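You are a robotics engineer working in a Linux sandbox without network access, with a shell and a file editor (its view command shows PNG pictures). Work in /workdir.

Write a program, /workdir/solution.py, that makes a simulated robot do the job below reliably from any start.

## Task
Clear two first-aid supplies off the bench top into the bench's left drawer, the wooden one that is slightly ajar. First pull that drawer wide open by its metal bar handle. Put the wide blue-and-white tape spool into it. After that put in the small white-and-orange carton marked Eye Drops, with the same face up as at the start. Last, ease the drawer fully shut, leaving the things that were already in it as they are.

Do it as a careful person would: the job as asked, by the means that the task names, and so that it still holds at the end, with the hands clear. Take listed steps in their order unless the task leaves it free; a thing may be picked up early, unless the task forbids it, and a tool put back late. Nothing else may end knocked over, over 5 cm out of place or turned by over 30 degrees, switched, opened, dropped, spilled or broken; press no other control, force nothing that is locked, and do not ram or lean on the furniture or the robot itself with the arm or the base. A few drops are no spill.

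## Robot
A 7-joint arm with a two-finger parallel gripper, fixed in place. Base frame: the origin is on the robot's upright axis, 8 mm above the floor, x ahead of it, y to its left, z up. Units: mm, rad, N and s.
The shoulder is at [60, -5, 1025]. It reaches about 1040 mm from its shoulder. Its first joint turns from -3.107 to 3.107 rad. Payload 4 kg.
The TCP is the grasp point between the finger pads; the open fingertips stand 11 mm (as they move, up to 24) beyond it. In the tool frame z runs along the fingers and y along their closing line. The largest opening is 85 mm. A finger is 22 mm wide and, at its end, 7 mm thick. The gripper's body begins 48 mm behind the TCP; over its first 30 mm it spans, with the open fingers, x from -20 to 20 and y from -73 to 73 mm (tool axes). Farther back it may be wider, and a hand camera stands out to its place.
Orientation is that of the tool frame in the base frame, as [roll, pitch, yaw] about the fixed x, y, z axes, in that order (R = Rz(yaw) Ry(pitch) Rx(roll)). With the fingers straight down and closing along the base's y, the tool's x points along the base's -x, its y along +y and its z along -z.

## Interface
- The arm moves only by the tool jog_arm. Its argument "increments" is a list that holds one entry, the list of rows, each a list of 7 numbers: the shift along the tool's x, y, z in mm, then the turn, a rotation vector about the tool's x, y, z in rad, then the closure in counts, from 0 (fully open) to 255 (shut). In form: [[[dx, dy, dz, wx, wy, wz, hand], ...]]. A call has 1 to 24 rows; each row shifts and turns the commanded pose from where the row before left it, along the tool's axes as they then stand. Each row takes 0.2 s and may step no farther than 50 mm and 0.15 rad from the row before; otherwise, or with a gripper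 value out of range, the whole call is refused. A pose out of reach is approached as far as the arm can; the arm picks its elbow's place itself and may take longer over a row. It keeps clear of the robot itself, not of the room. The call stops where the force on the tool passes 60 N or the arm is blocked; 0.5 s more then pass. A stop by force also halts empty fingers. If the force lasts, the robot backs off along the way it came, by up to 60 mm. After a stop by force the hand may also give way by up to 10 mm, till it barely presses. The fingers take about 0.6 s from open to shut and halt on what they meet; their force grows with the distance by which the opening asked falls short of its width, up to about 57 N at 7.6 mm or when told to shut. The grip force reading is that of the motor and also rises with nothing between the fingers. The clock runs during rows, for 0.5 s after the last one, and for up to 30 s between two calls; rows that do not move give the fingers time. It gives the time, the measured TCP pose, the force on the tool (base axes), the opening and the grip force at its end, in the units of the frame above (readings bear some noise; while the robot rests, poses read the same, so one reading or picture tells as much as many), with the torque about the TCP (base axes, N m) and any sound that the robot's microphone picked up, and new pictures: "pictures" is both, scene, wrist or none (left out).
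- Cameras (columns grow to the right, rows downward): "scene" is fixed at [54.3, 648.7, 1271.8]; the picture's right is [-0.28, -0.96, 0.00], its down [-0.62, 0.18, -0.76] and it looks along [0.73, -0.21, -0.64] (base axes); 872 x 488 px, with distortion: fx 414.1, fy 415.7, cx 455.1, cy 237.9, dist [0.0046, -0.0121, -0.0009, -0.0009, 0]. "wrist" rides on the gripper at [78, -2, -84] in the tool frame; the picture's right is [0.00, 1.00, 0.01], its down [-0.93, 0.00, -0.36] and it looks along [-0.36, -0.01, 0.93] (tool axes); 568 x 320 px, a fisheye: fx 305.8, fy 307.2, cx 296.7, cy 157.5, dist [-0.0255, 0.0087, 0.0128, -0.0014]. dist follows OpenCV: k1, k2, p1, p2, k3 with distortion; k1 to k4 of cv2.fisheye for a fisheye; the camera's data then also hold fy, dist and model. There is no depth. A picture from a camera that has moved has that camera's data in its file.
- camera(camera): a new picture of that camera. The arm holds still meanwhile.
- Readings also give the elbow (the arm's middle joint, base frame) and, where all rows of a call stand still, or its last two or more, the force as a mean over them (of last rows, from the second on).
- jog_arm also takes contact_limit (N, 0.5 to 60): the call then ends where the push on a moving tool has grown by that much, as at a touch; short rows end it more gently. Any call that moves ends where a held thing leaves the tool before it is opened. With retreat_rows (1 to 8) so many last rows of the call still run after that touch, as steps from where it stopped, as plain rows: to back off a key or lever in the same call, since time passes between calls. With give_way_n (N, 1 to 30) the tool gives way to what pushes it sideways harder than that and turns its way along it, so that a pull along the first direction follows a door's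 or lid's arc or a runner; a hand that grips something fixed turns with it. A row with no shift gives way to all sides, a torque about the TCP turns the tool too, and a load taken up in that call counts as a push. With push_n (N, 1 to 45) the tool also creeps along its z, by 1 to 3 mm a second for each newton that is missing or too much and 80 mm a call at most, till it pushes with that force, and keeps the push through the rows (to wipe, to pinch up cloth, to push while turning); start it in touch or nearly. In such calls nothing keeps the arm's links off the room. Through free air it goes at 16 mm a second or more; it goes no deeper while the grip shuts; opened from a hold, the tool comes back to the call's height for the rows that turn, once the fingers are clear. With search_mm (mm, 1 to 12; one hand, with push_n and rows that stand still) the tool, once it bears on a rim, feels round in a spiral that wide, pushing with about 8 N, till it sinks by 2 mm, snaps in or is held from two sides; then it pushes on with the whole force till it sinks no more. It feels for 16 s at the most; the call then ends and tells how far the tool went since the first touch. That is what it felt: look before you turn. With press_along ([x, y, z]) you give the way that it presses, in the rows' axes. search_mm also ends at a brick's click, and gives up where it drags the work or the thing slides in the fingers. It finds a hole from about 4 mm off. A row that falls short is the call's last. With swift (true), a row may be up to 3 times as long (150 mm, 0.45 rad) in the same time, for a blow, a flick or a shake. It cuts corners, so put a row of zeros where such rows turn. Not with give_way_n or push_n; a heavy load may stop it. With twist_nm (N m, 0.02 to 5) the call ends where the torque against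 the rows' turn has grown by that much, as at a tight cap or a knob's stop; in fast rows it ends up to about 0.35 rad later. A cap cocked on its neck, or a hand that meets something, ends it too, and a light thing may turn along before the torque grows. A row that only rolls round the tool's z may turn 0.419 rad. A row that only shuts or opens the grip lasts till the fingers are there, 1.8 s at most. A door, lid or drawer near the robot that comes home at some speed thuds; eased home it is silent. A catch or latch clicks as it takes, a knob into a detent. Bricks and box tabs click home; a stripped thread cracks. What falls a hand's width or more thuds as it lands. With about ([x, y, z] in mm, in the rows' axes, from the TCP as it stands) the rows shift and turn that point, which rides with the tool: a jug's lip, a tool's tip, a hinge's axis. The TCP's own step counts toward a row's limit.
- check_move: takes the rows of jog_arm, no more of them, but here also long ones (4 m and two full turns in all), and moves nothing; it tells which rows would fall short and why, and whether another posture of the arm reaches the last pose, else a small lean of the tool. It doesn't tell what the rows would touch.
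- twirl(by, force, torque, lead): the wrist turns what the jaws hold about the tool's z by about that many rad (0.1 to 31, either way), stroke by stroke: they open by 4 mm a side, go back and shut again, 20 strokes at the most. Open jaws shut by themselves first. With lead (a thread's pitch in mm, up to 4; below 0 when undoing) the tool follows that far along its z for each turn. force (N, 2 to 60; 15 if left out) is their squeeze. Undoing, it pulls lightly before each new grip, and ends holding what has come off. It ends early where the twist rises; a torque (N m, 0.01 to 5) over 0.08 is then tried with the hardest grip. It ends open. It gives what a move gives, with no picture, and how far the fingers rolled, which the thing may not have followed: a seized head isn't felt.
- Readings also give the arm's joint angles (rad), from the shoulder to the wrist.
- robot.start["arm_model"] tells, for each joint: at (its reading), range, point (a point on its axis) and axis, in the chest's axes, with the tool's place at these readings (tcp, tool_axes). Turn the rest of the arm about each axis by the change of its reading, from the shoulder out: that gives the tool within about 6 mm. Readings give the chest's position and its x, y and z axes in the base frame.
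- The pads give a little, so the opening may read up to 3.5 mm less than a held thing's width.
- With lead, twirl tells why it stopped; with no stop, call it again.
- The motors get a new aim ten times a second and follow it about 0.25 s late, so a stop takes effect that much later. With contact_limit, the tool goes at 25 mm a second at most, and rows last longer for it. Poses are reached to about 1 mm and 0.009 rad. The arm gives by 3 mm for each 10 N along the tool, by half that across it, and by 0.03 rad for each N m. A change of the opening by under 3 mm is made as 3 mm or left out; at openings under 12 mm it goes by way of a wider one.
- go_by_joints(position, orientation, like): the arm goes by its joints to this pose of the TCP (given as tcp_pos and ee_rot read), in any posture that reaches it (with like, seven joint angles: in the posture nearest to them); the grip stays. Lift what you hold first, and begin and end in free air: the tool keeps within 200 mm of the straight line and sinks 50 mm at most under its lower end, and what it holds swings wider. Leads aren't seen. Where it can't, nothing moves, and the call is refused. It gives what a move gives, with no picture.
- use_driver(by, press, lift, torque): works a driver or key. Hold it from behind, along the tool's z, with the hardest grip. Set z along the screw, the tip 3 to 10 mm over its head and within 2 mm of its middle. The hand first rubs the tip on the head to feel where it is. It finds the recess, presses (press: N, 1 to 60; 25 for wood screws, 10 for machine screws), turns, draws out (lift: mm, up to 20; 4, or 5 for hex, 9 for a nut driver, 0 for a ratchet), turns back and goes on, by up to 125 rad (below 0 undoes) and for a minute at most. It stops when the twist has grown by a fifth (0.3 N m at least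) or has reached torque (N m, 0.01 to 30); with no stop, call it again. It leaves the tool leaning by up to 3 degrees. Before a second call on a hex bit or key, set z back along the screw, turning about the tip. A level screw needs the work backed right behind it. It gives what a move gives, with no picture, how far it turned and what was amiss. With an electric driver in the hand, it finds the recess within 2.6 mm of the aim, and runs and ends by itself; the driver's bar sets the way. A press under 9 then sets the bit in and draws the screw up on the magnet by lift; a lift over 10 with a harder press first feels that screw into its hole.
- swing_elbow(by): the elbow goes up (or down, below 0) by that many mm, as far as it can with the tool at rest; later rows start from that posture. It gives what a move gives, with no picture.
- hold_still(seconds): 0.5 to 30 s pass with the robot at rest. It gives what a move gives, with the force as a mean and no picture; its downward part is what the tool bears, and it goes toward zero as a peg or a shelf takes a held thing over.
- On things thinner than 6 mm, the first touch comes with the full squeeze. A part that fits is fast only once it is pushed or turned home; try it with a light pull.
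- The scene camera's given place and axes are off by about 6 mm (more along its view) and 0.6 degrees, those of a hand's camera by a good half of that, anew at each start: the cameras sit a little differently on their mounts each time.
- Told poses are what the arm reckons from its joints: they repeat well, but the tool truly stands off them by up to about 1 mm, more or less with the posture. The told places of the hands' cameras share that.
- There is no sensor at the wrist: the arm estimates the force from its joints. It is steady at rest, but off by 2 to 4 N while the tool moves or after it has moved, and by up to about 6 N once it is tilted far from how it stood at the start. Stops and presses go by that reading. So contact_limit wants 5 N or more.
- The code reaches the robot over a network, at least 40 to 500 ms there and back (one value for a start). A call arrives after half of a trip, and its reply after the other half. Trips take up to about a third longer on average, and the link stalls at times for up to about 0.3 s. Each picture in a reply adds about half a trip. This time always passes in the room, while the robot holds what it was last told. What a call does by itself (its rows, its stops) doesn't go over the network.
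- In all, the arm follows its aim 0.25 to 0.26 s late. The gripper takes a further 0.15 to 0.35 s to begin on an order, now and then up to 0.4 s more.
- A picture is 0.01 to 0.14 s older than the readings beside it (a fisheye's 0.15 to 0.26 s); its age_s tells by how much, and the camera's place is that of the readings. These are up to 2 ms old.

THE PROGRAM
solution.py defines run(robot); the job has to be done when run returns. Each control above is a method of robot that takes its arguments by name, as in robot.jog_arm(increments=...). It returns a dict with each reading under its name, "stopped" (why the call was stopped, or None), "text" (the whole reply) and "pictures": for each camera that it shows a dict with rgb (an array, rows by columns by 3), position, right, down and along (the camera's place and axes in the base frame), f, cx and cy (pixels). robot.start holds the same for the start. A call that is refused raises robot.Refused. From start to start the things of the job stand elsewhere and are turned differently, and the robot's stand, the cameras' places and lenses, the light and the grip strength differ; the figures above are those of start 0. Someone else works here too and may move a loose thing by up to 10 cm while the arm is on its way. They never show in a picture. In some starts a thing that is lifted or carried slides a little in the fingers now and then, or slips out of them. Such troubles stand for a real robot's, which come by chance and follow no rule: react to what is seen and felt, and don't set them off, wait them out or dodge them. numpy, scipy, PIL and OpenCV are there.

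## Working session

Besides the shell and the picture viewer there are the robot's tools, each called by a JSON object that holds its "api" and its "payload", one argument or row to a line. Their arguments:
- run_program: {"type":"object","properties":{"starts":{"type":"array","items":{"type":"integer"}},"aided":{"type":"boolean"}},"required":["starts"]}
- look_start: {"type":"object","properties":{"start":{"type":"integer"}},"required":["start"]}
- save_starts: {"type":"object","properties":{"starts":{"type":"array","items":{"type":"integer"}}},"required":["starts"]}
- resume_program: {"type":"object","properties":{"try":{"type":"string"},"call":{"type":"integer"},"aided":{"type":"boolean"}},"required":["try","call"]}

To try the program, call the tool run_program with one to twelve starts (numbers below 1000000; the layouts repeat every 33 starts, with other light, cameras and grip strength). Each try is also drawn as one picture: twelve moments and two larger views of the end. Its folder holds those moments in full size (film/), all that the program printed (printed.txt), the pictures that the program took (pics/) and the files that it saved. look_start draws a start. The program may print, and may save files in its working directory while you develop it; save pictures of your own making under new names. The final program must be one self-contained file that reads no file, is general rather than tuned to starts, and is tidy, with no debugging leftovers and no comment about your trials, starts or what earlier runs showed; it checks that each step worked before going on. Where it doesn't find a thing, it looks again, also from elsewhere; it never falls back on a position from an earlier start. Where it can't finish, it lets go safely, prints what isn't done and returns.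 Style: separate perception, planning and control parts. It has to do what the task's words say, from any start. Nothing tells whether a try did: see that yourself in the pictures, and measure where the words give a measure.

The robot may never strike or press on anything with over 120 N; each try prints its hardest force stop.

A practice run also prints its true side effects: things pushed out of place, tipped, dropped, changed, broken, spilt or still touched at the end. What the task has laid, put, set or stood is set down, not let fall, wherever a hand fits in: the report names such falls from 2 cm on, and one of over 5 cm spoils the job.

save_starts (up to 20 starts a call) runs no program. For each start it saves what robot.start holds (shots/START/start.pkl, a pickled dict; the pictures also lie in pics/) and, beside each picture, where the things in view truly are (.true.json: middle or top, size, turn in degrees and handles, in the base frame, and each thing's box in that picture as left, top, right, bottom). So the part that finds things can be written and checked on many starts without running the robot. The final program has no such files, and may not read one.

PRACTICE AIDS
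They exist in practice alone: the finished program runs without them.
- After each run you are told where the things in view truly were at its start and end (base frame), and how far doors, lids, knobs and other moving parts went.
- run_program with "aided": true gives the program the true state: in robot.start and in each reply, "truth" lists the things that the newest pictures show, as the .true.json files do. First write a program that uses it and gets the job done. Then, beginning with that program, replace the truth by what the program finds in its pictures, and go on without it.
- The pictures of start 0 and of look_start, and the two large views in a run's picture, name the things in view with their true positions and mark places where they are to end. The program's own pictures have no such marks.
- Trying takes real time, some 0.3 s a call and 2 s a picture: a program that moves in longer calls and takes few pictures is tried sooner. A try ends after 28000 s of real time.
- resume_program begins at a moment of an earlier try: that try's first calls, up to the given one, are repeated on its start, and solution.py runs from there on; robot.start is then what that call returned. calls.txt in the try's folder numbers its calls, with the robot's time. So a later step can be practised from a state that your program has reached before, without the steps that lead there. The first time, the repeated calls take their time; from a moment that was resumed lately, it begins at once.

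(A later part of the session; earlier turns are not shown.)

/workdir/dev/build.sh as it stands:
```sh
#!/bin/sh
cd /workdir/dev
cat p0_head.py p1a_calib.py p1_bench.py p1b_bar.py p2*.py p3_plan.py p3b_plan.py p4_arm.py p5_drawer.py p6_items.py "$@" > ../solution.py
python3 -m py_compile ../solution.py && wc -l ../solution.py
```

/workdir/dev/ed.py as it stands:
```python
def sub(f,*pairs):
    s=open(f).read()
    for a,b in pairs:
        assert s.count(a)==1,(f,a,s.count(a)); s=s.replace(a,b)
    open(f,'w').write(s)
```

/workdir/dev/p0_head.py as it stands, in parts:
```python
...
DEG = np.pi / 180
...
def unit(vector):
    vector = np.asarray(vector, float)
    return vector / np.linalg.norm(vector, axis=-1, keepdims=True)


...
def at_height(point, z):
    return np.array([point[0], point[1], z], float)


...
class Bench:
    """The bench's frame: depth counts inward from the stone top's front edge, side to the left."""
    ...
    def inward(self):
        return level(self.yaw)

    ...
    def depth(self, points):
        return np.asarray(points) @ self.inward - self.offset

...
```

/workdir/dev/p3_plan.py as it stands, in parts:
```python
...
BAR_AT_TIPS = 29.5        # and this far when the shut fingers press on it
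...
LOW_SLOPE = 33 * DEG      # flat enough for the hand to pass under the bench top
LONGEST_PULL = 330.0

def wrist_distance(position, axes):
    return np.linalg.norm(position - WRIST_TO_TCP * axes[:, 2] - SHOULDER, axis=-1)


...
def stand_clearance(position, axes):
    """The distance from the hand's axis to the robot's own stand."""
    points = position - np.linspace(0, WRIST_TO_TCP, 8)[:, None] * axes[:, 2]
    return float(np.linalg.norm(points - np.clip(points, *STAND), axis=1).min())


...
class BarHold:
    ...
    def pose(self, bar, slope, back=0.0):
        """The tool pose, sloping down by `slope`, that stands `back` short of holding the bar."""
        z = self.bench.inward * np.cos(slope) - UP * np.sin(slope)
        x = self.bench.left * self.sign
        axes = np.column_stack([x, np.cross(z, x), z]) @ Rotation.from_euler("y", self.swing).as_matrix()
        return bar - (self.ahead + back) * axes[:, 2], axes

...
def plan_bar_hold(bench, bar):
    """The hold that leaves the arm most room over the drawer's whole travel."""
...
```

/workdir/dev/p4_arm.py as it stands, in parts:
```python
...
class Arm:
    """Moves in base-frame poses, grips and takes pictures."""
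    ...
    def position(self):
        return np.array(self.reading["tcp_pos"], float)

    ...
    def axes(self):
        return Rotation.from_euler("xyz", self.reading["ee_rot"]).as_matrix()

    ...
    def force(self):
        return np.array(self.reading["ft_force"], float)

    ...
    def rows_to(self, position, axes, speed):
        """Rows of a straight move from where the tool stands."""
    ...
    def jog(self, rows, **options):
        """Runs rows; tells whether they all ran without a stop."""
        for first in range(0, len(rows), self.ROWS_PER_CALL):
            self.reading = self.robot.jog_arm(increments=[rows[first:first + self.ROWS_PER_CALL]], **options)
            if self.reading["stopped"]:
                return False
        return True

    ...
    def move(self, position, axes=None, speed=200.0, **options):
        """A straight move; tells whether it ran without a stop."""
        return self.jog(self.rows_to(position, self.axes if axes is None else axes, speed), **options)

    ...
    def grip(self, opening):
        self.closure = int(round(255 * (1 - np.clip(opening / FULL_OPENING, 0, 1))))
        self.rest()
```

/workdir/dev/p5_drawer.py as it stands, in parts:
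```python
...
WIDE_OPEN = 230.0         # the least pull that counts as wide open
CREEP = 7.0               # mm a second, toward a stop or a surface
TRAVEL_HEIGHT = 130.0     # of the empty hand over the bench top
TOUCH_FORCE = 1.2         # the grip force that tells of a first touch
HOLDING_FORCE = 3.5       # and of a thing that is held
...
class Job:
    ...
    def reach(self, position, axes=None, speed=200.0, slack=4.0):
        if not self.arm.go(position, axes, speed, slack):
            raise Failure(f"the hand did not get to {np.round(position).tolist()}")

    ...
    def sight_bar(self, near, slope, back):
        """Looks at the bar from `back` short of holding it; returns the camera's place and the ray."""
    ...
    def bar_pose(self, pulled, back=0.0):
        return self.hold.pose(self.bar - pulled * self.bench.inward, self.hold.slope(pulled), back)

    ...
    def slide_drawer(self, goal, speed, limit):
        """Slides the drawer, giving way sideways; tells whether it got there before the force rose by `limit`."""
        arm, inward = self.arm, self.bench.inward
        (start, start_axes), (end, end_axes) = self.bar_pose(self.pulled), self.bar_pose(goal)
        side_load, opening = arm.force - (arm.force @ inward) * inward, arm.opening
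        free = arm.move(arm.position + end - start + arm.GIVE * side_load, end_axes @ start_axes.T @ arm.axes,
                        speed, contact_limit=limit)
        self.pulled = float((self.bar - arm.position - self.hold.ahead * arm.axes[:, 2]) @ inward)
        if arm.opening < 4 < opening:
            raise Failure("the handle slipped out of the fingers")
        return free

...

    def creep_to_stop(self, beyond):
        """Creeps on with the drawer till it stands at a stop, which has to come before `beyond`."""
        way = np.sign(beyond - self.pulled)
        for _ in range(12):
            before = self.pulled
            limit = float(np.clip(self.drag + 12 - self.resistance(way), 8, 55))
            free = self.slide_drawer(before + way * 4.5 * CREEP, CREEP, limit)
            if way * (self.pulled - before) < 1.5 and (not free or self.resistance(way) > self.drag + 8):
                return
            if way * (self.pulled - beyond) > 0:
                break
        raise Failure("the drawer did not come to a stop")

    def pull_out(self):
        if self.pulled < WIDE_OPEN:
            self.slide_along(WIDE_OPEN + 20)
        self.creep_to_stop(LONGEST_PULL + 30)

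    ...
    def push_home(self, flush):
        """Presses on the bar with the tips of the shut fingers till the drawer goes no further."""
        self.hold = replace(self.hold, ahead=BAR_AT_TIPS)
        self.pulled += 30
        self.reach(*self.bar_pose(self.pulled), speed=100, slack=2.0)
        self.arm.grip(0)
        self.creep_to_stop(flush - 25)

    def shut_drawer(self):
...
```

```bash
cd /workdir/dev && python3 rep.py 034; cut -c1-220 ../runs/034_start36/trace.txt; cat p1_bench.py p1b_bar.py p1a_calib.py; cat t_v.py
```

```text
034_start33 | lean20 m22 sq24.5 slid0/tilt0 | lean4 m14 [FAIL take the carton is no longer where it was seen] lean0 m14 sq23.9 slid0/tilt0 shut1.2 shut0.6
034_start34 | lean24 m84 sq18.1 slid2/tilt0 lean0 m15 sq17.7 slid1/tilt0 | lean0 m14 sq13.7 slid1/tilt1 THUD@426.2 shut-4.2 shut-2.3
034_start35 | lean0 m28 sq16.9 slid1/tilt1 | lean4 m27 sq10.8 slid1/tilt0 THUD@321.4 shut-1.1 shut1.8
034_start36 [FAIL find_handle the drawer's handle was not found]
034_start37 | lean0 m18 sq17.9 slid0/tilt0 | lean4 m23 sq9.6 slid0/tilt1 THUD@402.0 shut2.2 shut1.2
034_start38 | lean32 m18 sq22.2 slid0/tilt0 | lean36 m68 [FAIL take the carton is no longer where it was seen] lean44 m62 sq15.0 slid1/tilt0 lean0 m15 sq20.3 slid0/tilt0 shut1.5 shut2.2
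034_start39 | lean0 m15 sq24.0 slid1/tilt1 | lean12 m12 [FAIL take the carton is no longer where it was seen] lean28 m12 sq17.3 slid2/tilt0 [!! go_by_joints it found no way there; nothing moved] shut-7.9 shut-0.5
034_start40 | lean28 m16 sq20.6 slid1/tilt1 | lean20 m24 [FAIL take the carton is no longer where it was seen] lean16 m23 sq11.0 slid1/tilt0 THUD@391.9 shut0.7 shut0.7
   pic 0  wrist
>> open_drawer
>> find_bench
    jog 1  t 0.9 [500.0, 213.0, 962.0] F [-0.1, -0.1, 0.0] w 85.3 0.1 q [ 0.1  0.6 -0.6  1.5  0.3  1.2  2.4]  
   pic 1 find_bench scene
   pic 2 find_bench wrist
<< left_end 40.0
    go_   t 8.8 [389.4, 537.4, 1026.3] F [0.4, 0.5, -0.9] w 85.3 0.0 q [ 1.2  0.7  0.3  1.  -0.2  1.3  0.1]  
>> calibrate_camera
    jog 6  t 10.7 [413.1, 761.6, 1011.4] F [2.5, -0.4, -1.4] w 85.3 0.0 q [ 1.2  0.9  0.3  0.7 -0.3  0.8  0.1]  
    jog 1  t 11.5 [413.4, 761.3, 1011.4] F [2.3, -0.5, -0.9] w 85.3 0.2 q [ 1.2  0.9  0.3  0.7 -0.3  0.8  0.1]  
   pic 3 calibrate_camera wrist
<< camera_shift array([ 4.8, -3.2, -4.8])
<< calibrate_camera None
    jog 4  t 13.2 [370.3, 619.1, 1023.3] F [1.2, -0.9, 0.2] w 85.3 0.0 q [ 1.2  0.8  0.3  0.8 -0.2  1.3  0.1]  
    jog 1  t 14.0 [370.5, 619.3, 1023.0] F [-0.8, 0.0, 1.4] w 85.3 0.2 q [ 1.2  0.8  0.3  0.8 -0.2  1.3  0.1]  
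   pic 4 find_bench wrist
    jog 3  t 16.1 [391.7, 540.9, 1022.8] F [1.7, -0.7, -0.1] w 85.3 0.2 q [ 1.2  0.6  0.3  1.1 -0.2  1.2  0.1]  
    jog 1  t 17.7 [391.8, 541.0, 1024.0] F [2.0, -1.2, -0.3] w 85.3 0.0 q [ 1.2  0.6  0.3  1.1 -0.2  1.2  0.1]  
   pic 5 find_bench wrist
    jog 6  t 19.6 [384.0, 334.4, 1015.0] F [3.0, 0.3, -0.2] w 85.3 0.2 q [ 1.2  0.1  0.4  2.  -0.1  0.6  0.1]  
    jog 1  t 20.4 [383.9, 334.4, 1015.0] F [1.9, -0.4, -0.1] w 85.3 0.1 q [ 1.2  0.1  0.4  2.  -0.1  0.6  0.1]  
   pic 6 find_bench wrist
<< fit_bench Bench(yaw=(1.5177529231601121), offset=(631.3370205050893), top=(663.7257394298223))
>> follow_edge
<< left_end 80.0
    jog 12  t 23.8 [17.1, 576.9, 937.2] F [0.9, 0.3, 0.5] w 85.3 0.1 q [ 1.7  0.5  0.   1.7 -0.   0.6  0. ]  
    jog 1  t 24.6 [16.4, 576.3, 936.9] F [1.5, -1.2, 0.3] w 85.3 0.1 q [ 1.7  0.5  0.   1.7 -0.   0.6  0. ]  
   pic 7 follow_edge wrist
<< left_end 80.0
<< follow_edge 80.0
<< find_bench 80.0
>> find_handle
<< plan_bar_hold BarHold(bench=Bench(yaw=(1.5177529231601121), offset=(631.3370205050893), top=(663.7257394298223)), sign=-1, swing=-0.3490658503988659, open_slope=0.9599310885968813, ahead=8.0)
    jog 14  t 28.2 [396.3, 457.2, 864.2] F [1.8, -0.1, 0.5] w 85.3 0.1 q [ 0.4  0.8 -0.2  1.6 -0.9  0.9  0.2]  
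>> sight_bar
    jog 5  t 29.8 [419.6, 463.4, 689.5] F [0.6, -1.3, 0.2] w 85.3 0.1 q [ 0.4  1.2 -0.2  1.5 -1.   0.7  0.4]  
    jog 1  t 30.6 [418.3, 462.9, 689.4] F [0.4, -0.3, 0.3] w 85.3 0.1 q [ 0.4  1.2 -0.2  1.5 -1.   0.7  0.4]  
   pic 8 sight_bar wrist
<< sight_bar (array([521. , 425.6, 733. ]), None)
<< plan_bar_hold BarHold(bench=Bench(yaw=(1.5177529231601121), offset=(631.3370205050893), top=(663.7257394298223)), sign=-1, swing=-0.5235987755982988, open_slope=0.9599310885968813, ahead=8.0)
    jog 4  t 32.4 [334.2, 469.9, 784.4] F [3.0, -1.3, 1.9] w 85.3 0.0 q [ 0.5  1.  -0.2  1.6 -0.9  0.9  0.3]  
>> sight_bar
    jog 3  t 33.6 [355.9, 478.2, 675.8] F [0.2, 0.1, -0.4] w 85.3 0.1 q [ 0.5  1.3 -0.2  1.4 -0.9  0.8  0.4]  
    jog 1  t 34.4 [356.3, 477.7, 675.9] F [-0.3, 0.2, -0.2] w 85.3 0.0 q [ 0.5  1.3 -0.2  1.5 -0.9  0.8  0.4]  
   pic 9 sight_bar wrist
<< sight_bar (array([467.5, 452.2, 704.4]), None)
<< plan_bar_hold BarHold(bench=Bench(yaw=(1.5177529231601121), offset=(631.3370205050893), top=(663.7257394298223)), sign=-1, swing=0.0, open_slope=0.9599310885968813, ahead=8.0)
    jog 5  t 36.7 [424.3, 449.0, 783.2] F [2.4, 1.0, -1.2] w 85.3 0.1 q [ 0.2  0.9 -0.6  1.9 -1.6  0.1  1. ]  
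>> sight_bar
    jog 3  t 38.0 [448.7, 449.8, 703.8] F [0.7, -0.6, -0.3] w 85.3 0.1 q [ 0.3  1.1 -0.4  1.8 -1.9  0.3  1.3]  
    jog 1  t 38.8 [449.0, 450.0, 703.9] F [2.2, 0.2, -0.2] w 85.3 0.1 q [ 0.3  1.1 -0.4  1.8 -1.9  0.3  1.3]  
   pic 10 sight_bar wrist
<< sight_bar (array([526. , 392.5, 772.5]), None)
<< plan_bar_hold BarHold(bench=Bench(yaw=(1.5177529231601121), offset=(631.3370205050893), top=(663.7257394298223)), sign=-1, swing=-0.3490658503988659, open_slope=0.9599310885968813, ahead=8.0)
    jog 3  t 40.8 [395.7, 458.1, 784.0] F [0.7, 0.0, 0.5] w 85.3 0.1 q [ 0.5  0.9 -0.2  1.6 -1.   0.8  0.4]  
>> sight_bar
    jog 3  t 42.2 [418.8, 462.7, 689.0] F [0.2, 0.0, 0.2] w 85.3 0.2 q [ 0.4  1.2 -0.2  1.5 -1.   0.7  0.5]  
    jog 1  t 43.0 [418.9, 463.1, 689.6] F [1.4, 0.3, -0.1] w 85.3 0.0 q [ 0.4  1.2 -0.2  1.5 -1.   0.7  0.5]  
   pic 11 sight_bar wrist
<< sight_bar (array([521.8, 425.7, 733. ]), None)
<< FAIL find_handle the drawer's handle was not found
<< FAIL open_drawer the drawer's handle was not found
>> give_up
>> let_go
<< let_go None
    jog 1  t 43.9 [418.9, 463.1, 689.5] F [1.3, 0.5, -0.3] w 85.3 0.1 q [ 0.4  1.2 -0.2  1.5 -1.   0.7  0.5]  
    jog 13 {'contact_limit': 10} t 47.1 [438.1, 425.4, 732.4] F [1.1, -0.5, 1.6] w 85.3 0.0 q [ 0.4  1.1 -0.1  1.5 -1.   0.8  0.4]  
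<< give_up None
# ---------------------------------------------------------------------------
# Perception: the bench and its handle
# ---------------------------------------------------------------------------

def rim_edges(view):
    """Points where dark wood meets something pale.

    Returns for each its horizontal run per unit of drop below the camera, and the
    bearing from the wood to the pale side if the edge is a level one.
    """
    light = blur(view.log[..., 1:].mean(-1), 0.9)
    gradient = np.stack(np.gradient(light)[::-1], -1)
    strength = np.linalg.norm(gradient, axis=-1)
    rows, columns = np.nonzero(strength > 0.04)
    pixels = np.column_stack([columns, rows]).astype(float)
    across = unit(gradient[rows, columns])
    before, here, after = (sample(strength, pixels + k * across) for k in (-1, 0, 1))
    shift = 0.5 * (before - after) / np.minimum(before - 2 * here + after, -1e-9)
    pixels += across * np.clip(shift, -1, 1)[:, None]
    redness = blur(view.log[..., 0] - view.log[..., 1], 1.2)
    dark, pale = pixels - 3.5 * across, pixels + 3.5 * across
    keep = ((here >= before) & (here > after) & view.shows(dark) & view.shows(pale)
            & (sample(redness, dark) - sample(redness, pale) > 0.04)
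            & (sample(light, pale) - sample(light, dark) > 0.2))
    if not keep.any():
        return np.zeros((0, 2)), np.zeros(0)
    pixels, across = pixels[keep], across[keep]
    rays = view.rays(pixels)
    normal = np.cross(rays, view.rays(pixels + across[:, ::-1] * [1, -1]))
    normal *= np.sign(np.sum(normal * view.rays(pixels + across), 1))[:, None]
    down = rays[:, 2] < -0.12
    return rays[down, :2] / -rays[down, 2:], np.arctan2(normal[down, 1], normal[down, 0])


def guess_benches(views):
    """Likely front edges of the bench, best first, by voting over bearing, distance and height."""
    edges = [rim_edges(view) for view in views]
    tops = np.arange(570.0, 900.0, 8.0)
    bins = np.arange(200.0, 1000.0, 6.0)
    found = []
    for yaw in np.arange(-135, 135.1, 0.75) * DEG:
        inward, votes = level(yaw)[:2], np.zeros((len(tops), len(bins)))
        for view, (runs, facing) in zip(views, edges):
            slopes = np.sort(runs[np.abs(wrap(facing - yaw)) < 14 * DEG] @ inward)
            drop = np.maximum(view.position[2] - tops, 1.0)[:, None]
            ahead = bins - view.position[:2] @ inward
            slack = 0.008 * (drop ** 2 + ahead ** 2) / drop + 3.0
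            votes += np.sqrt(np.searchsorted(slopes, (ahead + slack) / drop)
                             - np.searchsorted(slopes, (ahead - slack) / drop))
        rows, columns = np.nonzero(votes >= 0.98 * votes.max())
        middle = len(rows) // 2
        found.append((votes.max(), Bench(yaw, bins[columns[middle]], tops[rows[middle]])))
    benches = []
    for votes, bench in sorted(found, key=lambda entry: -entry[0]):
        if votes > 10 and all(abs(wrap(bench.yaw - other.yaw)) > 25 * DEG for other in benches):
            benches.append(bench)
    return benches[:3]


def edge_points(view, edges, bench, slack):
    """The runs and places of those edge points that lie on the bench's front edge."""
    runs, facing = edges
    drop = view.position[2] - bench.top
    points = view.position + np.column_stack([runs, -np.ones(len(runs))]) * drop
    slant = np.hypot(drop, bench.depth(view.position)) / drop
    keep = (np.abs(wrap(facing - bench.yaw)) < 20 * DEG) & (np.abs(bench.depth(points)) < slack * slant)
    return runs[keep], points[keep]


def left_end(views, bench, slack):
    """The side coordinate up to which the front edge can be followed to the left."""
    sides = np.concatenate([bench.side(edge_points(view, rim_edges(view), bench, slack)[1])
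                            for view in views])
    counts, limits = np.histogram(sides, np.arange(-1600, 1600, 20.0))
    solid = ndimage.binary_opening(counts >= 2, np.ones(4))
    if not solid.any():
        raise Failure("the bench's front edge is not in sight")
    return float(limits[np.nonzero(solid)[0][-1] + 1])


def fit_bench(views):
    """The bench's frame from hand camera views that see its edge at different angles, or None."""
    guesses = guess_benches(views)
    if not guesses:
        return None
    bench, edges = guesses[0], [rim_edges(view) for view in views]
    for slack in (10.0, 5.0, 3.0):
        runs = [edge_points(view, edge, bench, slack)[0] for view, edge in zip(views, edges)]
        if sum(len(run) > 60 for run in runs) < 2:
            return None

        def misses(x):
            return np.concatenate([
                (view.position[:2] + run * (view.position[2] - x[2])) @ level(x[0])[:2] - x[1]
                for view, run in zip(views, runs)])

        bench = Bench(*optimize.least_squares(misses, [bench.yaw, bench.offset, bench.top],
                                              loss="cauchy", x_scale=[0.003, 1, 1]).x)
    return bench


def find_bar(view, bench, near):
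    """The ray to the middle of a metal bar that shows against wood close to `near`, or None."""
    sight = unit(near - view.position)
    across = unit(np.cross(sight, bench.left))
    offsets, sides = np.mgrid[-90:91, -240:241].astype(float)
    plane = near + sides[..., None] * bench.left + offsets[..., None] * across
    colours, shown = view.rectify(plane)
    colours = cv2.blur(colours, (7, 1))
    blue, greyness = colours[..., 2], colours[..., 2] - colours[..., 0]
    upright = np.ones((23, 1), np.uint8)
    metal = (cv2.morphologyEx(greyness, cv2.MORPH_TOPHAT, upright)
             + 0.3 * np.minimum(cv2.morphologyEx(blue, cv2.MORPH_TOPHAT, upright), 0.8))
    mask = cv2.morphologyEx(((metal > 0.25) & shown).astype(np.uint8), cv2.MORPH_OPEN,
                            np.ones((4, 15), np.uint8))
    count, labels, boxes, _ = cv2.connectedComponentsWithStats(mask)
    best, best_score = None, 0.0
    for label in range(1, count):
        first, row, length, height, area = boxes[label]
        ends = [max(first - 6, 0), min(first + length + 6, mask.shape[1] - 1)]
        score = metal[labels == label].sum()
        if (85 < length < 190 and height < 30 and 5 < area / length < 17
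                and shown[row + height // 2, ends].all() and score > best_score):
            rows = np.arange(max(row - 4, 0), min(row + height + 4, len(mask)))
            profile = np.median(metal[rows, first + length // 4:first + 3 * length // 4], 1)
            weights = np.clip(profile / profile.max() - 0.35, 0, 0.3)
            middle = np.array([[first + (length - 1) / 2, rows @ weights / weights.sum()]])
            best, best_score = sample(plane, middle)[0], score
    return None if best is None else unit(best - view.position)


def meeting_point(origins, rays):
    """The point closest to some rays, and the most that one of them misses it by."""
    across = np.array([np.eye(3) - np.outer(ray, ray) for ray in rays])
    point = np.linalg.solve(across.sum(0), np.einsum("nij,nj->i", across, origins))
    misses = np.einsum("nij,nj->ni", across, point - np.array(origins))
    return point, float(np.linalg.norm(misses, axis=1).max())


# ---------------------------------------------------------------------------
# Perception: the hand camera's seat
# ---------------------------------------------------------------------------

def grid_around(centre, reach, step):
    """All points of a cubic grid, one per row."""
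    ticks = np.arange(-reach, reach + step / 2, step)
    return np.stack(np.meshgrid(*[ticks] * len(centre)), -1).reshape(-1, len(centre)) + centre


def camera_shift(view, tcp, axes, opening):
    """How far the hand camera sits from its told place (tool axes), by the pads' outlines."""
    tip, half, x = fingertip(opening), opening / 2, PAD_HALF_WIDTH
    along = np.linspace(0.15, 0.85, 8)[:, None]
    points, outward = [], []
    for side in (-1, 1):
        corners = np.array([[x, half + PAD_THICKNESS, tip], [x, half, tip], [-x, half, tip],
                            [-x, half, tip - 25]]) * [1, side, 1] @ axes.T + tcp
        outline = view.project(corners)
        for k in range(3):
            normal = unit((outline[k + 1] - outline[k])[::-1] * [1, -1])
            points.append(corners[k] + along * (corners[k + 1] - corners[k]))
            outward += [normal * np.sign(normal @ (outline[k] - outline.mean(0)))] * len(along)
    points, outward = np.concatenate(points), np.array(outward)
    light = blur(view.rgb.mean(-1), 0.8)

    def contrast(shifts):
        pixels = view.project(points - (shifts @ axes.T)[:, None])
        step = sample(light, pixels + outward) - sample(light, pixels - outward)
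        return step.mean(1) / np.median(light)

    shift = np.zeros(3)
    for reach, step in ((10.0, 1.0), (1.5, 0.25)):
        shifts = grid_around(shift, reach, step)
        shift = shifts[np.argmax(contrast(shifts))]
    return shift if contrast(shift[None])[0] > 0.12 else np.zeros(3)


from data import *
import sys
r=runs(sys.argv[1])[0]
mosaic([v.rgb for v in r.views(sys.argv[2])],int(sys.argv[3]) if len(sys.argv)>3 else 2,'b.png',1.3)
```

View /workdir/runs/034_start36/film.png

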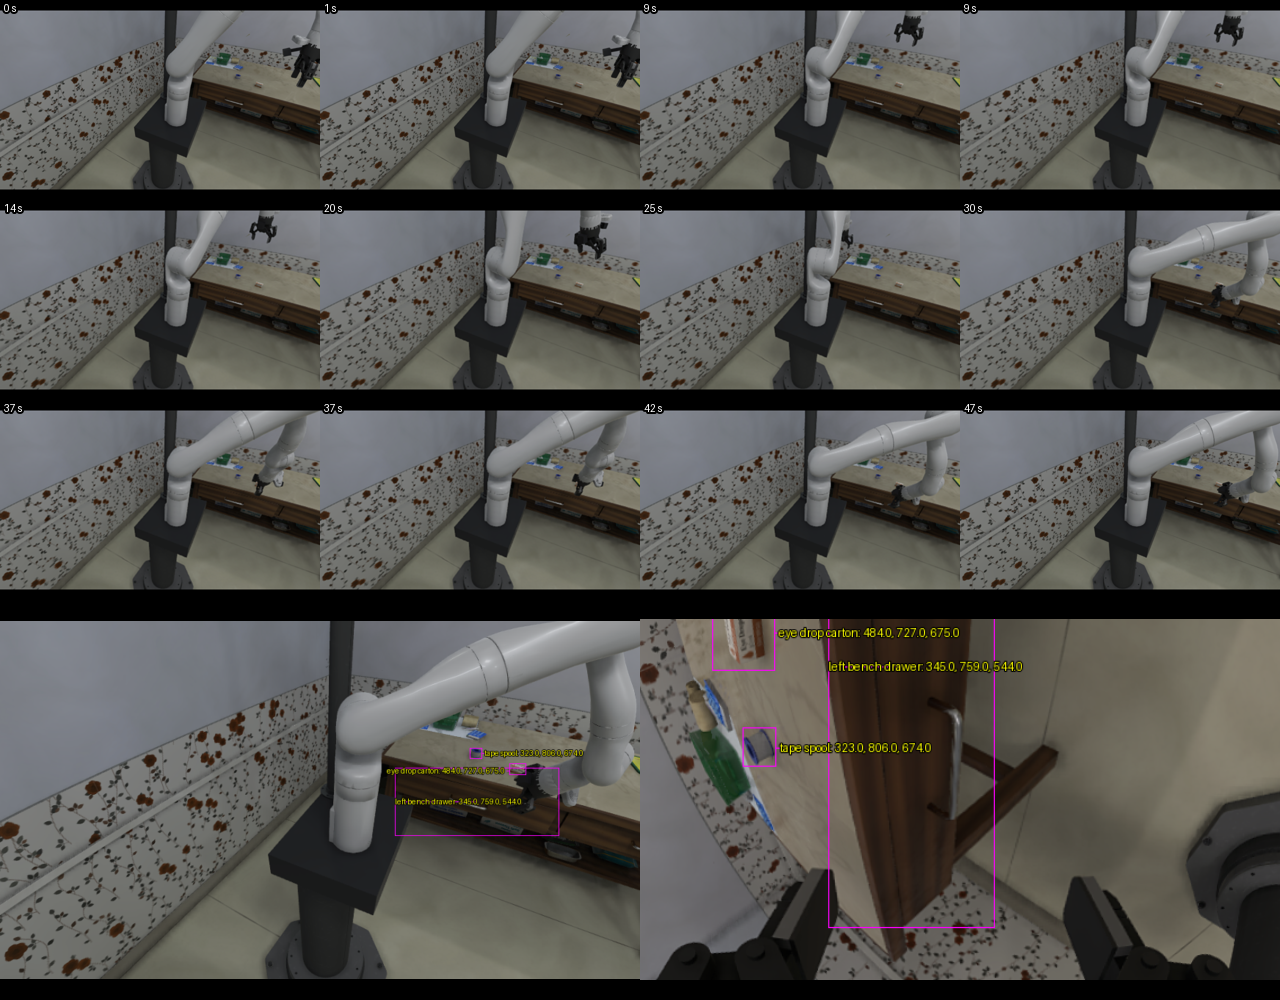

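```bash
cd /workdir/runs && for d in 034*; do echo $d; sed -n '/>> push_home/,/<< push_home/p' $d/trace.txt | grep contact | sed 's/q \[[^]]*\]//' | cut -c1-200; done; cat ../dev/data.py; grep -c "<< sight_bar.*None" */trace.txt | grep -v ":0"
```

```text
034_start33
    jog 23 {'contact_limit': 12.1} t 357.3 [576.2, 369.4, 632.0] F [-3.7, 1.2, -0.5] w 0.0 69.2   
    jog 23 {'contact_limit': 10.4} t 362.7 [601.7, 368.4, 632.3] F [-2.0, 2.2, -0.2] w 0.0 69.1  stopped in row 23: TOUCH 
    jog 23 {'contact_limit': 12.1} t 364.4 [601.7, 369.1, 631.9] F [-1.8, 3.3, 0.0] w 0.0 68.6  stopped in row 5: TOUCH 
034_start34
    jog 23 {'contact_limit': 15.5} t 420.9 [725.4, 140.5, 561.5] F [-0.5, 2.3, 0.3] w 0.0 28.1   
    jog 23 {'contact_limit': 13.6} t 426.2 [748.6, 122.1, 561.3] F [-3.7, 3.7, 3.6] w 0.0 29.0   ['heard: thud']
    jog 23 {'contact_limit': 10.3} t 427.8 [748.1, 121.4, 561.1] F [-2.9, 1.7, 3.5] w 0.0 28.5  stopped in row 5: TOUCH 
034_start35
    jog 23 {'contact_limit': 17.0} t 316.2 [702.0, -144.6, 657.9] F [-2.1, 2.4, -0.3] w 0.0 29.9   
    jog 23 {'contact_limit': 14.2} t 321.4 [721.0, -162.6, 657.8] F [-9.3, 6.6, 1.9] w 0.0 30.1   ['heard: thud']
    jog 23 {'contact_limit': 8.0} t 322.8 [721.3, -162.6, 658.3] F [-0.7, 1.2, 0.5] w 0.0 29.8  stopped in row 4: TOUCH 
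034_start36
034_start37
    jog 23 {'contact_limit': 36.1} t 394.0 [576.8, 338.8, 611.3] F [-6.2, -3.1, -0.4] w 0.0 22.6   
    jog 23 {'contact_limit': 30.4} t 399.4 [599.5, 339.9, 611.6] F [-23.5, -7.0, 5.4] w 0.0 20.9   
    jog 23 {'contact_limit': 13.0} t 402.0 [602.0, 340.6, 611.6] F [-2.7, -2.0, 1.1] w 0.0 21.5  stopped in row 9: TOUCH ['heard: thud']
    jog 23 {'contact_limit': 34.0} t 405.3 [601.6, 341.4, 611.2] F [-2.5, -1.1, 0.0] w 0.0 21.7  stopped in row 12: TOUCH 
034_start38
    jog 23 {'contact_limit': 19.3} t 523.2 [705.1, -240.8, 568.5] F [-1.4, -1.6, 1.1] w 0.0 58.4   
    jog 23 {'contact_limit': 17.1} t 528.7 [723.2, -222.6, 568.9] F [-8.3, -5.2, 3.2] w 0.0 68.3   
    jog 23 {'contact_limit': 9.8} t 530.8 [723.1, -222.5, 569.2] F [1.1, -0.9, 0.5] w 0.0 59.2  stopped in row 6: TOUCH 
034_start39
    jog 23 {'contact_limit': 41.5} t 369.6 [469.3, 457.0, 651.1] F [0.4, 1.9, 0.8] w 0.0 64.2   
    jog 23 {'contact_limit': 41.5} t 374.8 [482.0, 457.8, 652.6] F [-31.4, -7.8, 8.9] w 0.0 65.3   
    jog 23 {'contact_limit': 9.9} t 379.1 [499.6, 458.1, 652.6] F [-1.8, -0.9, 2.1] w 0.0 65.3  stopped in row 18: TOUCH 
    jog 23 {'contact_limit': 39.7} t 383.1 [501.3, 457.2, 654.6] F [-2.5, -1.4, 5.4] w 0.0 65.0  stopped in row 17: TOUCH 
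    jog 23 {'contact_limit': 39.0} t 386.8 [502.2, 458.5, 655.2] F [-1.9, -0.3, 4.5] w 0.0 64.9  stopped in row 16: TOUCH 
034_start40
    jog 23 {'contact_limit': 26.1} t 386.7 [406.1, -425.2, 643.7] F [-1.9, 6.1, 0.9] w 0.0 29.1   
    jog 23 {'contact_limit': 19.9} t 391.9 [407.3, -448.6, 643.6] F [-6.3, 22.9, 5.3] w 0.0 29.6   ['heard: thud']
    jog 23 {'contact_limit': 8.0} t 393.4 [406.8, -448.2, 643.3] F [-0.5, 3.7, 1.9] w 0.0 29.1  stopped in row 5: TOUCH 
import glob, pickle, os, time
from lib import mosaic
def src(*fs): return ''.join(open('/workdir/dev/'+f).read() for f in fs)
exec(src(*sorted(os.path.basename(f) for f in glob.glob('/workdir/dev/p[0-4]*.py'))))
class Run:
    def __init__(s,d):
        s.name=os.path.basename(d); s.L=pickle.load(open(d+'/log.pkl','rb'))
        if os.path.exists(d+'/state.pkl'):
            s.S=pickle.load(open(d+'/state.pkl','rb')); s.bench=Bench(*s.S['bench']); s.bar=s.S['bar']; s.shift=s.S['shift']; s.pulled=s.S.get('pulled')
    def view(s,l):
        v=View(l['pic'])
        if l['cam']=='wrist':
            R=Rotation.from_euler('xyz',l['st']['ee_rot']).as_matrix(); v.position+=R@s.shift; v.tool=(np.array(l['st']['tcp_pos']),R)
            for b in finger_boxes(l['st']['grip_width']): v.hide(box_corners(b)@R.T+l['st']['tcp_pos'],12)
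        return v
    def views(s,tag): return [s.view(l) for l in s.L if l['tag']==tag]
    def truth(s,name):
        for l in s.L:
            for t in l['truth'] or []:
                if t['name']==name: return t
def runs(pat): return [Run(d) for d in sorted(glob.glob('/workdir/runs/'+pat)) if os.path.exists(d+'/state.pkl')]
def show(c): return 255*np.clip((np.exp(c)-6)/np.percentile(np.exp(c),99),0,1)**.7
def cases(f='cases.pkl'):
    C=pickle.load(open('/workdir/dev/'+f,'rb'))
    for c in C:
        r=Run.__new__(Run); r.shift=c['shift']; c['V']=[r.view(l) for l in c['L']]
    return C
004_start22/trace.txt:1
004_start23/trace.txt:2
004_start5/trace.txt:1
011_start20/trace.txt:1
011_start21/trace.txt:10
011_start29/trace.txt:9
011_start30/trace.txt:1
011_start7/trace.txt:1
034_start36/trace.txt:4
```

```bash
cd /workdir/dev && cat > x_thud.py <<'EOF'


def run(robot):
    A=Arm(robot); A.closure=255
    z=A.axes[:,2]; inward=unit(at_height(A.axes[:,1],0)); inward*=np.sign(inward@z); R=A.axes
    H=A.position; home=H@inward
    rng=np.random.default_rng(0)
    for v in (1.5,3,5,7,12,25):
        out=[]
        for k in range(10):
            d=rng.uniform(8,12)
            A.move(H-8*z,R); A.grip(28); A.move(H+21*z,R,speed=40); A.grip(0); A.move(A.position-d*inward,speed=25)
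            A.grip(28); A.move(H-(d+6)*inward,R,speed=60); A.grip(0)
            h=''
            for _ in range(6):
                free=A.move(A.position+min(4.7*v,30)*inward,speed=v,contact_limit=18); h+='T' if 'thud' in A.reading['text'] else '.'
                if not free or -A.force@inward>22: break
            out.append('%.1f%s'%(A.position@inward-home,h))
        print(v,*out)
EOF
./build.sh x_thud.py; grep -n " 322.8 s" ../runs/034_start35/calls.txt;  grep -n " 393.4 s" ../runs/034_start40/calls.txt
```

```text
1583 ../solution.py
237:237 322.8 s jog_arm
271:271 393.4 s jog_arm
```

{"api": "resume_program", "payload": {
  "try": "034_start35",
  "call": 237,
  "aided": true
}}

```text
start 35: the program ran to its end; ended at 1508 s after 611 calls; force stops 0; side effects: bench left drawer is still touched; picture: runs/035_start35/film.png
truly, at the start (base frame, mm): left bench drawer middle [866.0, -305.0, 617.0], slid to 42.6 (shut 0.0, open 351.0); tape spool middle [685.0, -298.0, 764.0], turned 102.0 degrees; eye drop carton middle [594.0, -491.0, 767.0], turned 41.0 degrees
truly, at the end (base frame, mm): left bench drawer middle [897.0, -334.0, 617.0], slid to -0.0 (shut 0.0, open 351.0)
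truly, parts that move: left bench drawer slides from 0 (shut) to 351 (open) mm: 42.6 at the start, -0 to 351.4 on the way, -0 at the end; right bench drawer slides from 0 (shut) to 351 (open) mm: 0 at the start, 0 to 0 on the way, 0 at the end
1.5 21.9...... 22.3...T.. 22.4...... 22.4...... 20.1...... 19.7...... 20.9...... 1.6..... 21.8...... 19.1......
3 3.1.T. 0.0.. -0.0.T. 0.3.. 0.0.. -0.2.. -0.1.. -0.7.T 0.6.T 0.4..
5 0.1.. 0.0. 0.1.. 0.4.. -0.1.. -0.5.. -0.1T. 0.4.. -0.1.. 0.0..
7 -0.1. 0.6T -0.6. -0.1. 1.0. 0.7T -0.2T 0.3. 0.8. 0.6T
12 0.5T 0.5T 0.0. 0.5T 0.6T 0.6T 0.6. 0.4T 0.5. 0.7T
25 -0.1T -0.1. 0.2T 0.6. 0.2. 0.4. 0.0T -0.4T 0.1T 0.5.
```

```bash
cd /workdir/dev && cat > x_thud.py <<'EOF'


def run(robot):
    A=Arm(robot); A.closure=255
    z=A.axes[:,2]; inward=unit(at_height(A.axes[:,1],0)); inward*=np.sign(inward@z); R=A.axes
    H=A.position; home=H@inward
    rng=np.random.default_rng(0)
    for mode,v in (('gap',4),('gap',7),('gap',25),('light',4),('light',7),('light',25)):
        out=[]
        for k in range(12):
            d=rng.uniform(8,12)
            A.grip(28 if A.opening>6 else 3); A.move(H-8*z,R); A.grip(28); A.move(H+21*z,R,speed=40); A.grip(0); A.move(A.position-d*inward,speed=25)
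            if mode=='gap':
                A.grip(28); A.move(H-(d+6)*inward,R,speed=60); A.grip(3)
            else:
                w=A.opening; A.grip(w+6); A.grip(w-2)
            h=''
            for _ in range(6):
                free=A.move(A.position+min(4.7*v,30)*inward,speed=v,contact_limit=18); h+='T' if 'thud' in A.reading['text'] else '.'
                if not free or -A.force@inward>22: break
            out.append('%.1f%s'%(A.position@inward-home,h))
        print(mode,v,A.opening,A.squeeze,*out)
EOF
./build.sh x_thud.py
```

```text
1586 ../solution.py
```

{"api": "resume_program", "payload": {
  "try": "034_start35",
  "call": 237,
  "aided": true
}}

```text
start 35: the program ran to its end; ended at 1352 s after 698 calls; force stops 0; side effects: bench left drawer is still touched; picture: runs/036_start35/film.png
truly, at the start (base frame, mm): left bench drawer middle [866.0, -305.0, 617.0], slid to 42.6 (shut 0.0, open 351.0); tape spool middle [685.0, -298.0, 764.0], turned 102.0 degrees; eye drop carton middle [594.0, -491.0, 767.0], turned 41.0 degrees
truly, at the end (base frame, mm): left bench drawer middle [897.0, -334.0, 617.0], slid to 0.0 (shut 0.0, open 351.0)
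truly, parts that move: left bench drawer slides from 0 (shut) to 351 (open) mm: 42.6 at the start, -0 to 42.6 on the way, 0 at the end
gap 4 0.0 8.2 0.9.T 1.1.. 1.1.. 1.1.. 1.1.. 1.1.. 0.2.. -0.4.T -0.7.. 0.7.. 0.9.T 0.3..
gap 7 3.2 0.0 0.9. 1.2. 1.2. 1.3. 1.0T 1.1. 0.9T 1.1. 1.1. 1.3. 0.5. 1.6.
gap 25 3.5 0.0 0.7T 1.3T 1.2T 0.2T 1.2T 1.0T 0.9T 0.8T 1.1. 0.9T 0.9T 1.2T
light 4 9.9 22.2 17.9. 29.1.. 17.6. 17.5. 18.0. 18.0. 17.9. 17.8. 17.5. 17.9. 18.2. 18.0.
light 7 9.9 22.8 17.9. 17.7. 17.6T 17.8. 18.0T 16.8. 15.9T 17.7T 18.3T 17.9T 17.7. 17.5.
light 25 9.9 18.6 18.0T 16.6T 17.9. 18.5T 17.4. 17.7T 18.3. 16.9T 17.6. 17.6. 18.0T 18.2T
```

```bash
cd /workdir/dev && cat > x_thud.py <<'EOF'


def run(robot):
    A=Arm(robot); A.closure=255
    z=A.axes[:,2]; inward=unit(at_height(A.axes[:,1],0)); inward*=np.sign(inward@z); R=A.axes
    H=A.position; home=H@inward
    rng=np.random.default_rng(1)
    for mode,v,how in (('gap',2,'cl'),('gap',1,'cl'),('gap',4,'plain'),('gap',7,'plain'),('gap',12,'push'),('gap',4,'give'),('light',4,'cl'),('light',2,'cl')):
        out=[]
        for k in range(16):
            d=rng.uniform(8,12)
            A.grip(28 if A.opening>6 else 3); A.move(H-8*z,R); A.grip(28); A.move(H+21*z,R,speed=40); A.grip(0); A.move(A.position-d*inward,speed=25)
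            if mode=='gap':
                A.grip(28); A.move(H-(d+4)*inward,R,speed=60); A.grip(3); goal=H+3.5*inward
            else:
                w=A.opening; A.grip(w+6); A.grip(w-2); goal=H+21*z+4*inward
            if how=='push':
                A.jog([[0.]*6+[A.closure]]*24,push_n=v,press_along=(R.T@inward).tolist()); h='T'*('thud' in A.reading['text'])
            else:
                rows=A.rows_to(goal,R,v); h=''
                for i in range(0,len(rows),24):
                    free=A.jog(rows[i:i+24],**dict(cl=dict(contact_limit=25),plain={},give=dict(give_way_n=10))[how]); h+='T' if 'thud' in A.reading['text'] else '.'
                    if not free: break
            out.append('%.1f%s'%(A.position@inward-home,h))
        print(mode,v,how,sum('T' in o for o in out),'|',*out)
EOF
./build.sh x_thud.py
```

```text
1589 ../solution.py
```

{"api": "resume_program", "payload": {
  "try": "034_start35",
  "call": 237,
  "aided": true
}}

```text
start 35: the program ran to its end; ended at 2671 s after 1364 calls; force stops 0; side effects: bench left drawer is still touched; picture: runs/037_start35/film.png
truly, at the start (base frame, mm): left bench drawer middle [866.0, -305.0, 617.0], slid to 42.6 (shut 0.0, open 351.0); tape spool middle [685.0, -298.0, 764.0], turned 102.0 degrees; eye drop carton middle [594.0, -491.0, 767.0], turned 41.0 degrees
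truly, at the end (base frame, mm): left bench drawer middle [895.0, -332.0, 617.0], slid to 2.7 (shut 0.0, open 351.0)
truly, parts that move: left bench drawer slides from 0 (shut) to 351 (open) mm: 42.6 at the start, -0 to 42.6 on the way, 2.7 at the end
gap 2 cl 2 | -0.7... -0.2... 0.6.T -1.1... -0.3... -0.8.. -0.0... -0.3... -1.5... -0.6.. -0.1... 0.6..T -0.9.. -0.8... 0.9.. -0.3..
gap 1 cl 1 | 0.5.... 0.3.... 0.4.... 0.5.... 2.9..... 0.5.... 0.3..T. 0.3..... 0.3..... 0.4..... 0.4..... 0.5.... 0.6.... 0.4..... 0.3..... 0.5....
gap 4 plain 2 | -0.6. 1.1.. 1.0.T 0.7.. 0.8. 0.6T. 0.5.. 0.4. 0.1.. 1.4.. 1.2.. 0.9. 0.4.. 0.8.. 0.0.. 0.6..
gap 7 plain 5 | 1.3. 1.0. 1.1. 0.6T 0.5. 0.8. 1.1. 1.0. 1.1. 1.0. 0.9T 0.8. 0.6T 1.0. 0.9T 1.0T
gap 12 push 6 | 1.0 1.2 1.1T 0.7 1.1T 1.1T 1.1 1.3 1.2 1.3T 1.2 1.4 1.2T 1.1T 0.9 1.3
gap 4 give 3 | -0.1.. 1.3T. 1.2T. 0.9. 0.9.. 0.5. -1.1.. 0.8. 1.2.. 0.4. 0.7. 1.0T 1.0. 0.4. 0.9. 0.9..
light 4 cl 0 | 16.9. 17.5. 17.0. 17.4. 17.3. 16.1. 15.8. 15.6. 16.8. 17.2. 16.1. 16.6. 16.8. 16.6. 16.0. 16.2.
light 2 cl 1 | 17.7.. 16.5.. 15.0.. 17.1.. 17.6.T 16.1.. 15.0.. 16.1.. 15.4.. 17.2.. 15.2.. 17.8.. 17.3.. 17.4.. 15.9. 16.3..
```

```bash
cd /workdir/dev && cat > x_thud.py <<'EOF'


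def run(robot):
    A=Arm(robot); A.closure=255
    z=A.axes[:,2]; inward=unit(at_height(A.axes[:,1],0)); inward*=np.sign(inward@z); R=A.axes
    H=A.position; home=H@inward
    rng=np.random.default_rng(1)
    def now(): return [t for t in robot.camera(camera='wrist')['truth'] if 'left bench' in t['name']][0]['now']
    for mode,v in (('gap',2),('light',3),('hard',3),('gap',0.7)):
        out=[]
        for k in range(24):
            d=rng.uniform(10,14)
            A.grip(28 if A.opening>6 else 3); A.move(H-8*z,R); A.grip(28); A.move(H+21*z,R,speed=40); A.grip(0); A.move(A.position-d*inward,speed=25)
            goal=H+21*z+14*inward
            if mode=='gap':
                A.grip(28); A.move(H-(d+2)*inward,R,speed=60); A.grip(3); goal=H+10*inward
            elif mode=='light':
                w=A.opening; A.grip(w+6); A.grip(w-2)
            rows=A.rows_to(goal,R,v); h=''
            for i in range(0,len(rows),24):
                free=A.jog(rows[i:i+24],contact_limit=35); h+='T'*('thud' in A.reading['text'])
                if not free or -A.force@inward>35: break
            out.append('%.0f%s'%(abs(now()),h))
        print(mode,v,sum('T' in o for o in out),'|',*out)
EOF
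./build.sh x_thud.py
```

```text
1588 ../solution.py
```

{"api": "resume_program", "payload": {
  "try": "034_start40",
  "call": 271,
  "aided": true
}}

```text
start 40: the program ran to its end; ended at 3379 s after 1287 calls; force stops 0; side effects: bench left drawer is still touched; picture: runs/038_start40/film.png
truly, at the start (base frame, mm): left bench drawer middle [414.0, -650.0, 604.0], slid to 42.2 (shut 0.0, open 348.0); tape spool middle [425.0, -764.0, 748.0], turned 141.0 degrees; eye drop carton middle [362.0, -732.0, 750.0], turned 9.0 degrees
truly, at the end (base frame, mm): left bench drawer middle [416.0, -693.0, 604.0], slid to -0.0 (shut 0.0, open 348.0)
truly, parts that move: left bench drawer slides from 0 (shut) to 348 (open) mm: 42.2 at the start, -0 to 348.1 on the way, -0 at the end
gap 2 0 | 0 0 0 0 0 0 0 0 0 0 0 0 0 0 0 0 0 0 0 0 0 0 0 0
light 3 2 | 0 0 0 0 1 0 0 0 0 0 0 0 0 0 0 1 0 1 1 1 1T 0T 1 1
hard 3 1 | 1 2 1 1T 1 1 1 1 2 3 2 1 1 0 1 2 2 2 2 2 2 2 2 2
gap 0.7 1 | 0 0 0 0 0 0 0 0 0 0 0 0 0 0 0T 0 0 0 0 0 0 0 0 0
```

{"api": "resume_program", "payload": {
  "try": "034_start35",
  "call": 237,
  "aided": true
}}

```text
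start 35: the program ran to its end; ended at 3009 s after 1229 calls; force stops 0; side effects: bench left drawer is still touched; picture: runs/039_start35/film.png
truly, at the start (base frame, mm): left bench drawer middle [866.0, -305.0, 617.0], slid to 42.6 (shut 0.0, open 351.0); tape spool middle [685.0, -298.0, 764.0], turned 102.0 degrees; eye drop carton middle [594.0, -491.0, 767.0], turned 41.0 degrees
truly, at the end (base frame, mm): left bench drawer middle [897.0, -334.0, 617.0], slid to -0.0 (shut 0.0, open 351.0)
truly, parts that move: left bench drawer slides from 0 (shut) to 351 (open) mm: 42.6 at the start, -0 to 351.4 on the way, -0 at the end; right bench drawer slides from 0 (shut) to 351 (open) mm: 0 at the start, 0 to 0 on the way, 0 at the end
gap 2 6 | 0 0 0 0 0 0T 0 0 8 0 0 0 0 0 0 0T 0 0 0T 0T 0 0T 0 0T
light 3 4 | 0 0 0 0 0T 0 0 0 0T 0 0 0T 0 0T 0 0 0 0 0 0 0 0 0 0
hard 3 7 | 0T 0T 0 0 0 0 0 0 0 0T 0T 0T 0 0 0 0T 0 0 0 0 0 0 0T 0
gap 0.7 2 | 0 0T 0 0T 0 0 0 0 0 0 0 0 0 0 0 0 0 0 0 0 0 0 0 0
```

```bash
cd /workdir/dev && python3 - <<'EOF'
from ed import sub
sub('p3_plan.py',("""LONGEST_PULL = 330.0""","""FLAT_SLOPE = 16 * DEG     # the flattest that keeps the wrist off the robot's stand
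LONGEST_PULL = 330.0"""))
sub('p5_drawer.py',
("""CREEP = 7.0               # mm a second, toward a stop or a surface
""","""CREEP = 7.0               # mm a second, toward a stop or a surface
EASING = 1.0              # mm a second, as the drawer comes home
"""),
('''        """Slides the drawer, giving way sideways; tells whether it got there before the force rose by `limit`."""
''','''        """Slides the drawer; tells whether it got there before the force rose by `limit`."""
'''),
("""        side_load, opening = arm.force - (arm.force @ inward) * inward, arm.opening
        free = arm.move(arm.position + end - start + arm.GIVE * side_load, end_axes @ start_axes.T @ arm.axes,
                        speed, contact_limit=limit)
""","""        gripped = arm.opening > 4
        relief = arm.GIVE * (arm.force - (arm.force @ inward) * inward) if gripped else 0.0
        free = arm.move(arm.position + end - start + relief, end_axes @ start_axes.T @ arm.axes, speed,
                        contact_limit=limit)
"""),
("if arm.opening < 4 < opening:","if gripped and arm.opening < 4:"),
("def creep_to_stop(self, beyond):","def creep_to_stop(self, beyond, speed):"),
("""        for _ in range(12):
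            before = self.pulled""","""        for _ in range(20):
            before = self.pulled"""),
("before + way * 4.5 * CREEP, CREEP, limit","before + way * 4.5 * speed, speed, limit"),
("self.creep_to_stop(LONGEST_PULL + 30)","self.creep_to_stop(LONGEST_PULL + 30, CREEP)"),
("""        self.reach(*self.bar_pose(self.pulled), speed=100, slack=2.0)
        self.arm.grip(0)
        self.creep_to_stop(flush - 25)
""","""        self.reach(*self.hold.pose(self.bar - self.pulled * self.bench.inward, FLAT_SLOPE), speed=100, slack=2.0)
        self.arm.grip(0)
        self.slide_drawer(flush + 7, CREEP, min(self.drag + 12, 55))
        self.creep_to_stop(flush - 15, EASING)
"""))
EOF
cat > t_reach.py <<'EOF'
from data import *
seen={}
for d in sorted(glob.glob('/workdir/runs/0[1-3]*/state.pkl')):
    S=pickle.load(open(d,'rb'))
    if S['bar'] is None: continue
    n=int(d.split('start')[1].split('/')[0]); B=Bench(*S['bench']); bar=S['bar']; h=plan_bar_hold(B,bar); fl=B.depth(bar)+10
    h2=replace(h,ahead=BAR_AT_TIPS)
    seen[n]='%d sw%d sg%d d%.0f/%.0f/%.0f cl%.0f/%.0f'%(n,round(h.swing/DEG),h.sign,wrist_distance(*h.pose(bar-fl*B.inward,LOW_SLOPE)),wrist_distance(*h2.pose(bar-(fl-15)*B.inward,FLAT_SLOPE)),wrist_distance(*h.pose(bar,FLAT_SLOPE,100)),stand_clearance(*h2.pose(bar-(fl+55)*B.inward,FLAT_SLOPE)),stand_clearance(*h.pose(bar,FLAT_SLOPE,100)))
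print(*[seen[k] for k in sorted(seen)],sep=' | ')
EOF
python3 t_reach.py
```

```text
0 sw0 sg1 d527/546/488 cl171/155 | 1 sw0 sg1 d649/679/648 cl339/316 | 2 sw-10 sg1 d565/577/518 cl337/303 | 3 sw-20 sg-1 d586/608/557 cl263/269 | 4 sw-10 sg1 d543/565/512 cl176/170 | 5 sw10 sg-1 d660/694/682 cl400/393 | 6 sw0 sg1 d537/559/524 cl232/230 | 7 sw-10 sg1 d498/523/490 cl274/276 | 8 sw0 sg1 d654/677/669 cl388/382 | 9 sw0 sg1 d546/555/503 cl324/284 | 10 sw0 sg1 d578/611/582 cl237/237 | 11 sw10 sg1 d638/667/661 cl362/356 | 12 sw0 sg1 d667/698/699 cl400/399 | 13 sw0 sg1 d560/587/557 cl267/242 | 14 sw0 sg1 d534/550/506 cl218/217 | 15 sw0 sg1 d516/539/497 cl270/228 | 16 sw0 sg1 d551/563/513 cl298/260 | 17 sw0 sg1 d635/663/654 cl359/354 | 18 sw0 sg1 d555/576/508 cl234/222 | 19 sw0 sg1 d667/693/681 cl386/380 | 20 sw-10 sg1 d566/594/540 cl280/246 | 21 sw0 sg1 d482/492/447 cl311/309 | 22 sw10 sg1 d633/662/653 cl351/341 | 23 sw-30 sg-1 d558/571/502 cl187/194 | 24 sw0 sg1 d580/603/555 cl224/212 | 25 sw0 sg1 d544/554/485 cl314/274 | 26 sw-10 sg1 d566/585/530 cl272/273 | 27 sw0 sg1 d656/674/639 cl414/387 | 28 sw0 sg1 d581/598/569 cl310/289 | 29 sw-20 sg1 d542/555/503 cl208/196 | 30 sw0 sg1 d561/589/537 cl183/145 | 31 sw0 sg1 d646/670/645 cl364/346 | 32 sw0 sg1 d588/614/568 cl300/260 | 33 sw0 sg1 d531/549/490 cl175/158 | 34 sw0 sg1 d649/678/647 cl337/315 | 35 sw-10 sg1 d569/580/520 cl340/304 | 37 sw-10 sg1 d550/570/516 cl183/174 | 38 sw10 sg-1 d660/694/681 cl399/392 | 39 sw0 sg1 d534/557/521 cl229/227 | 40 sw-10 sg1 d498/523/491 cl274/276
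```

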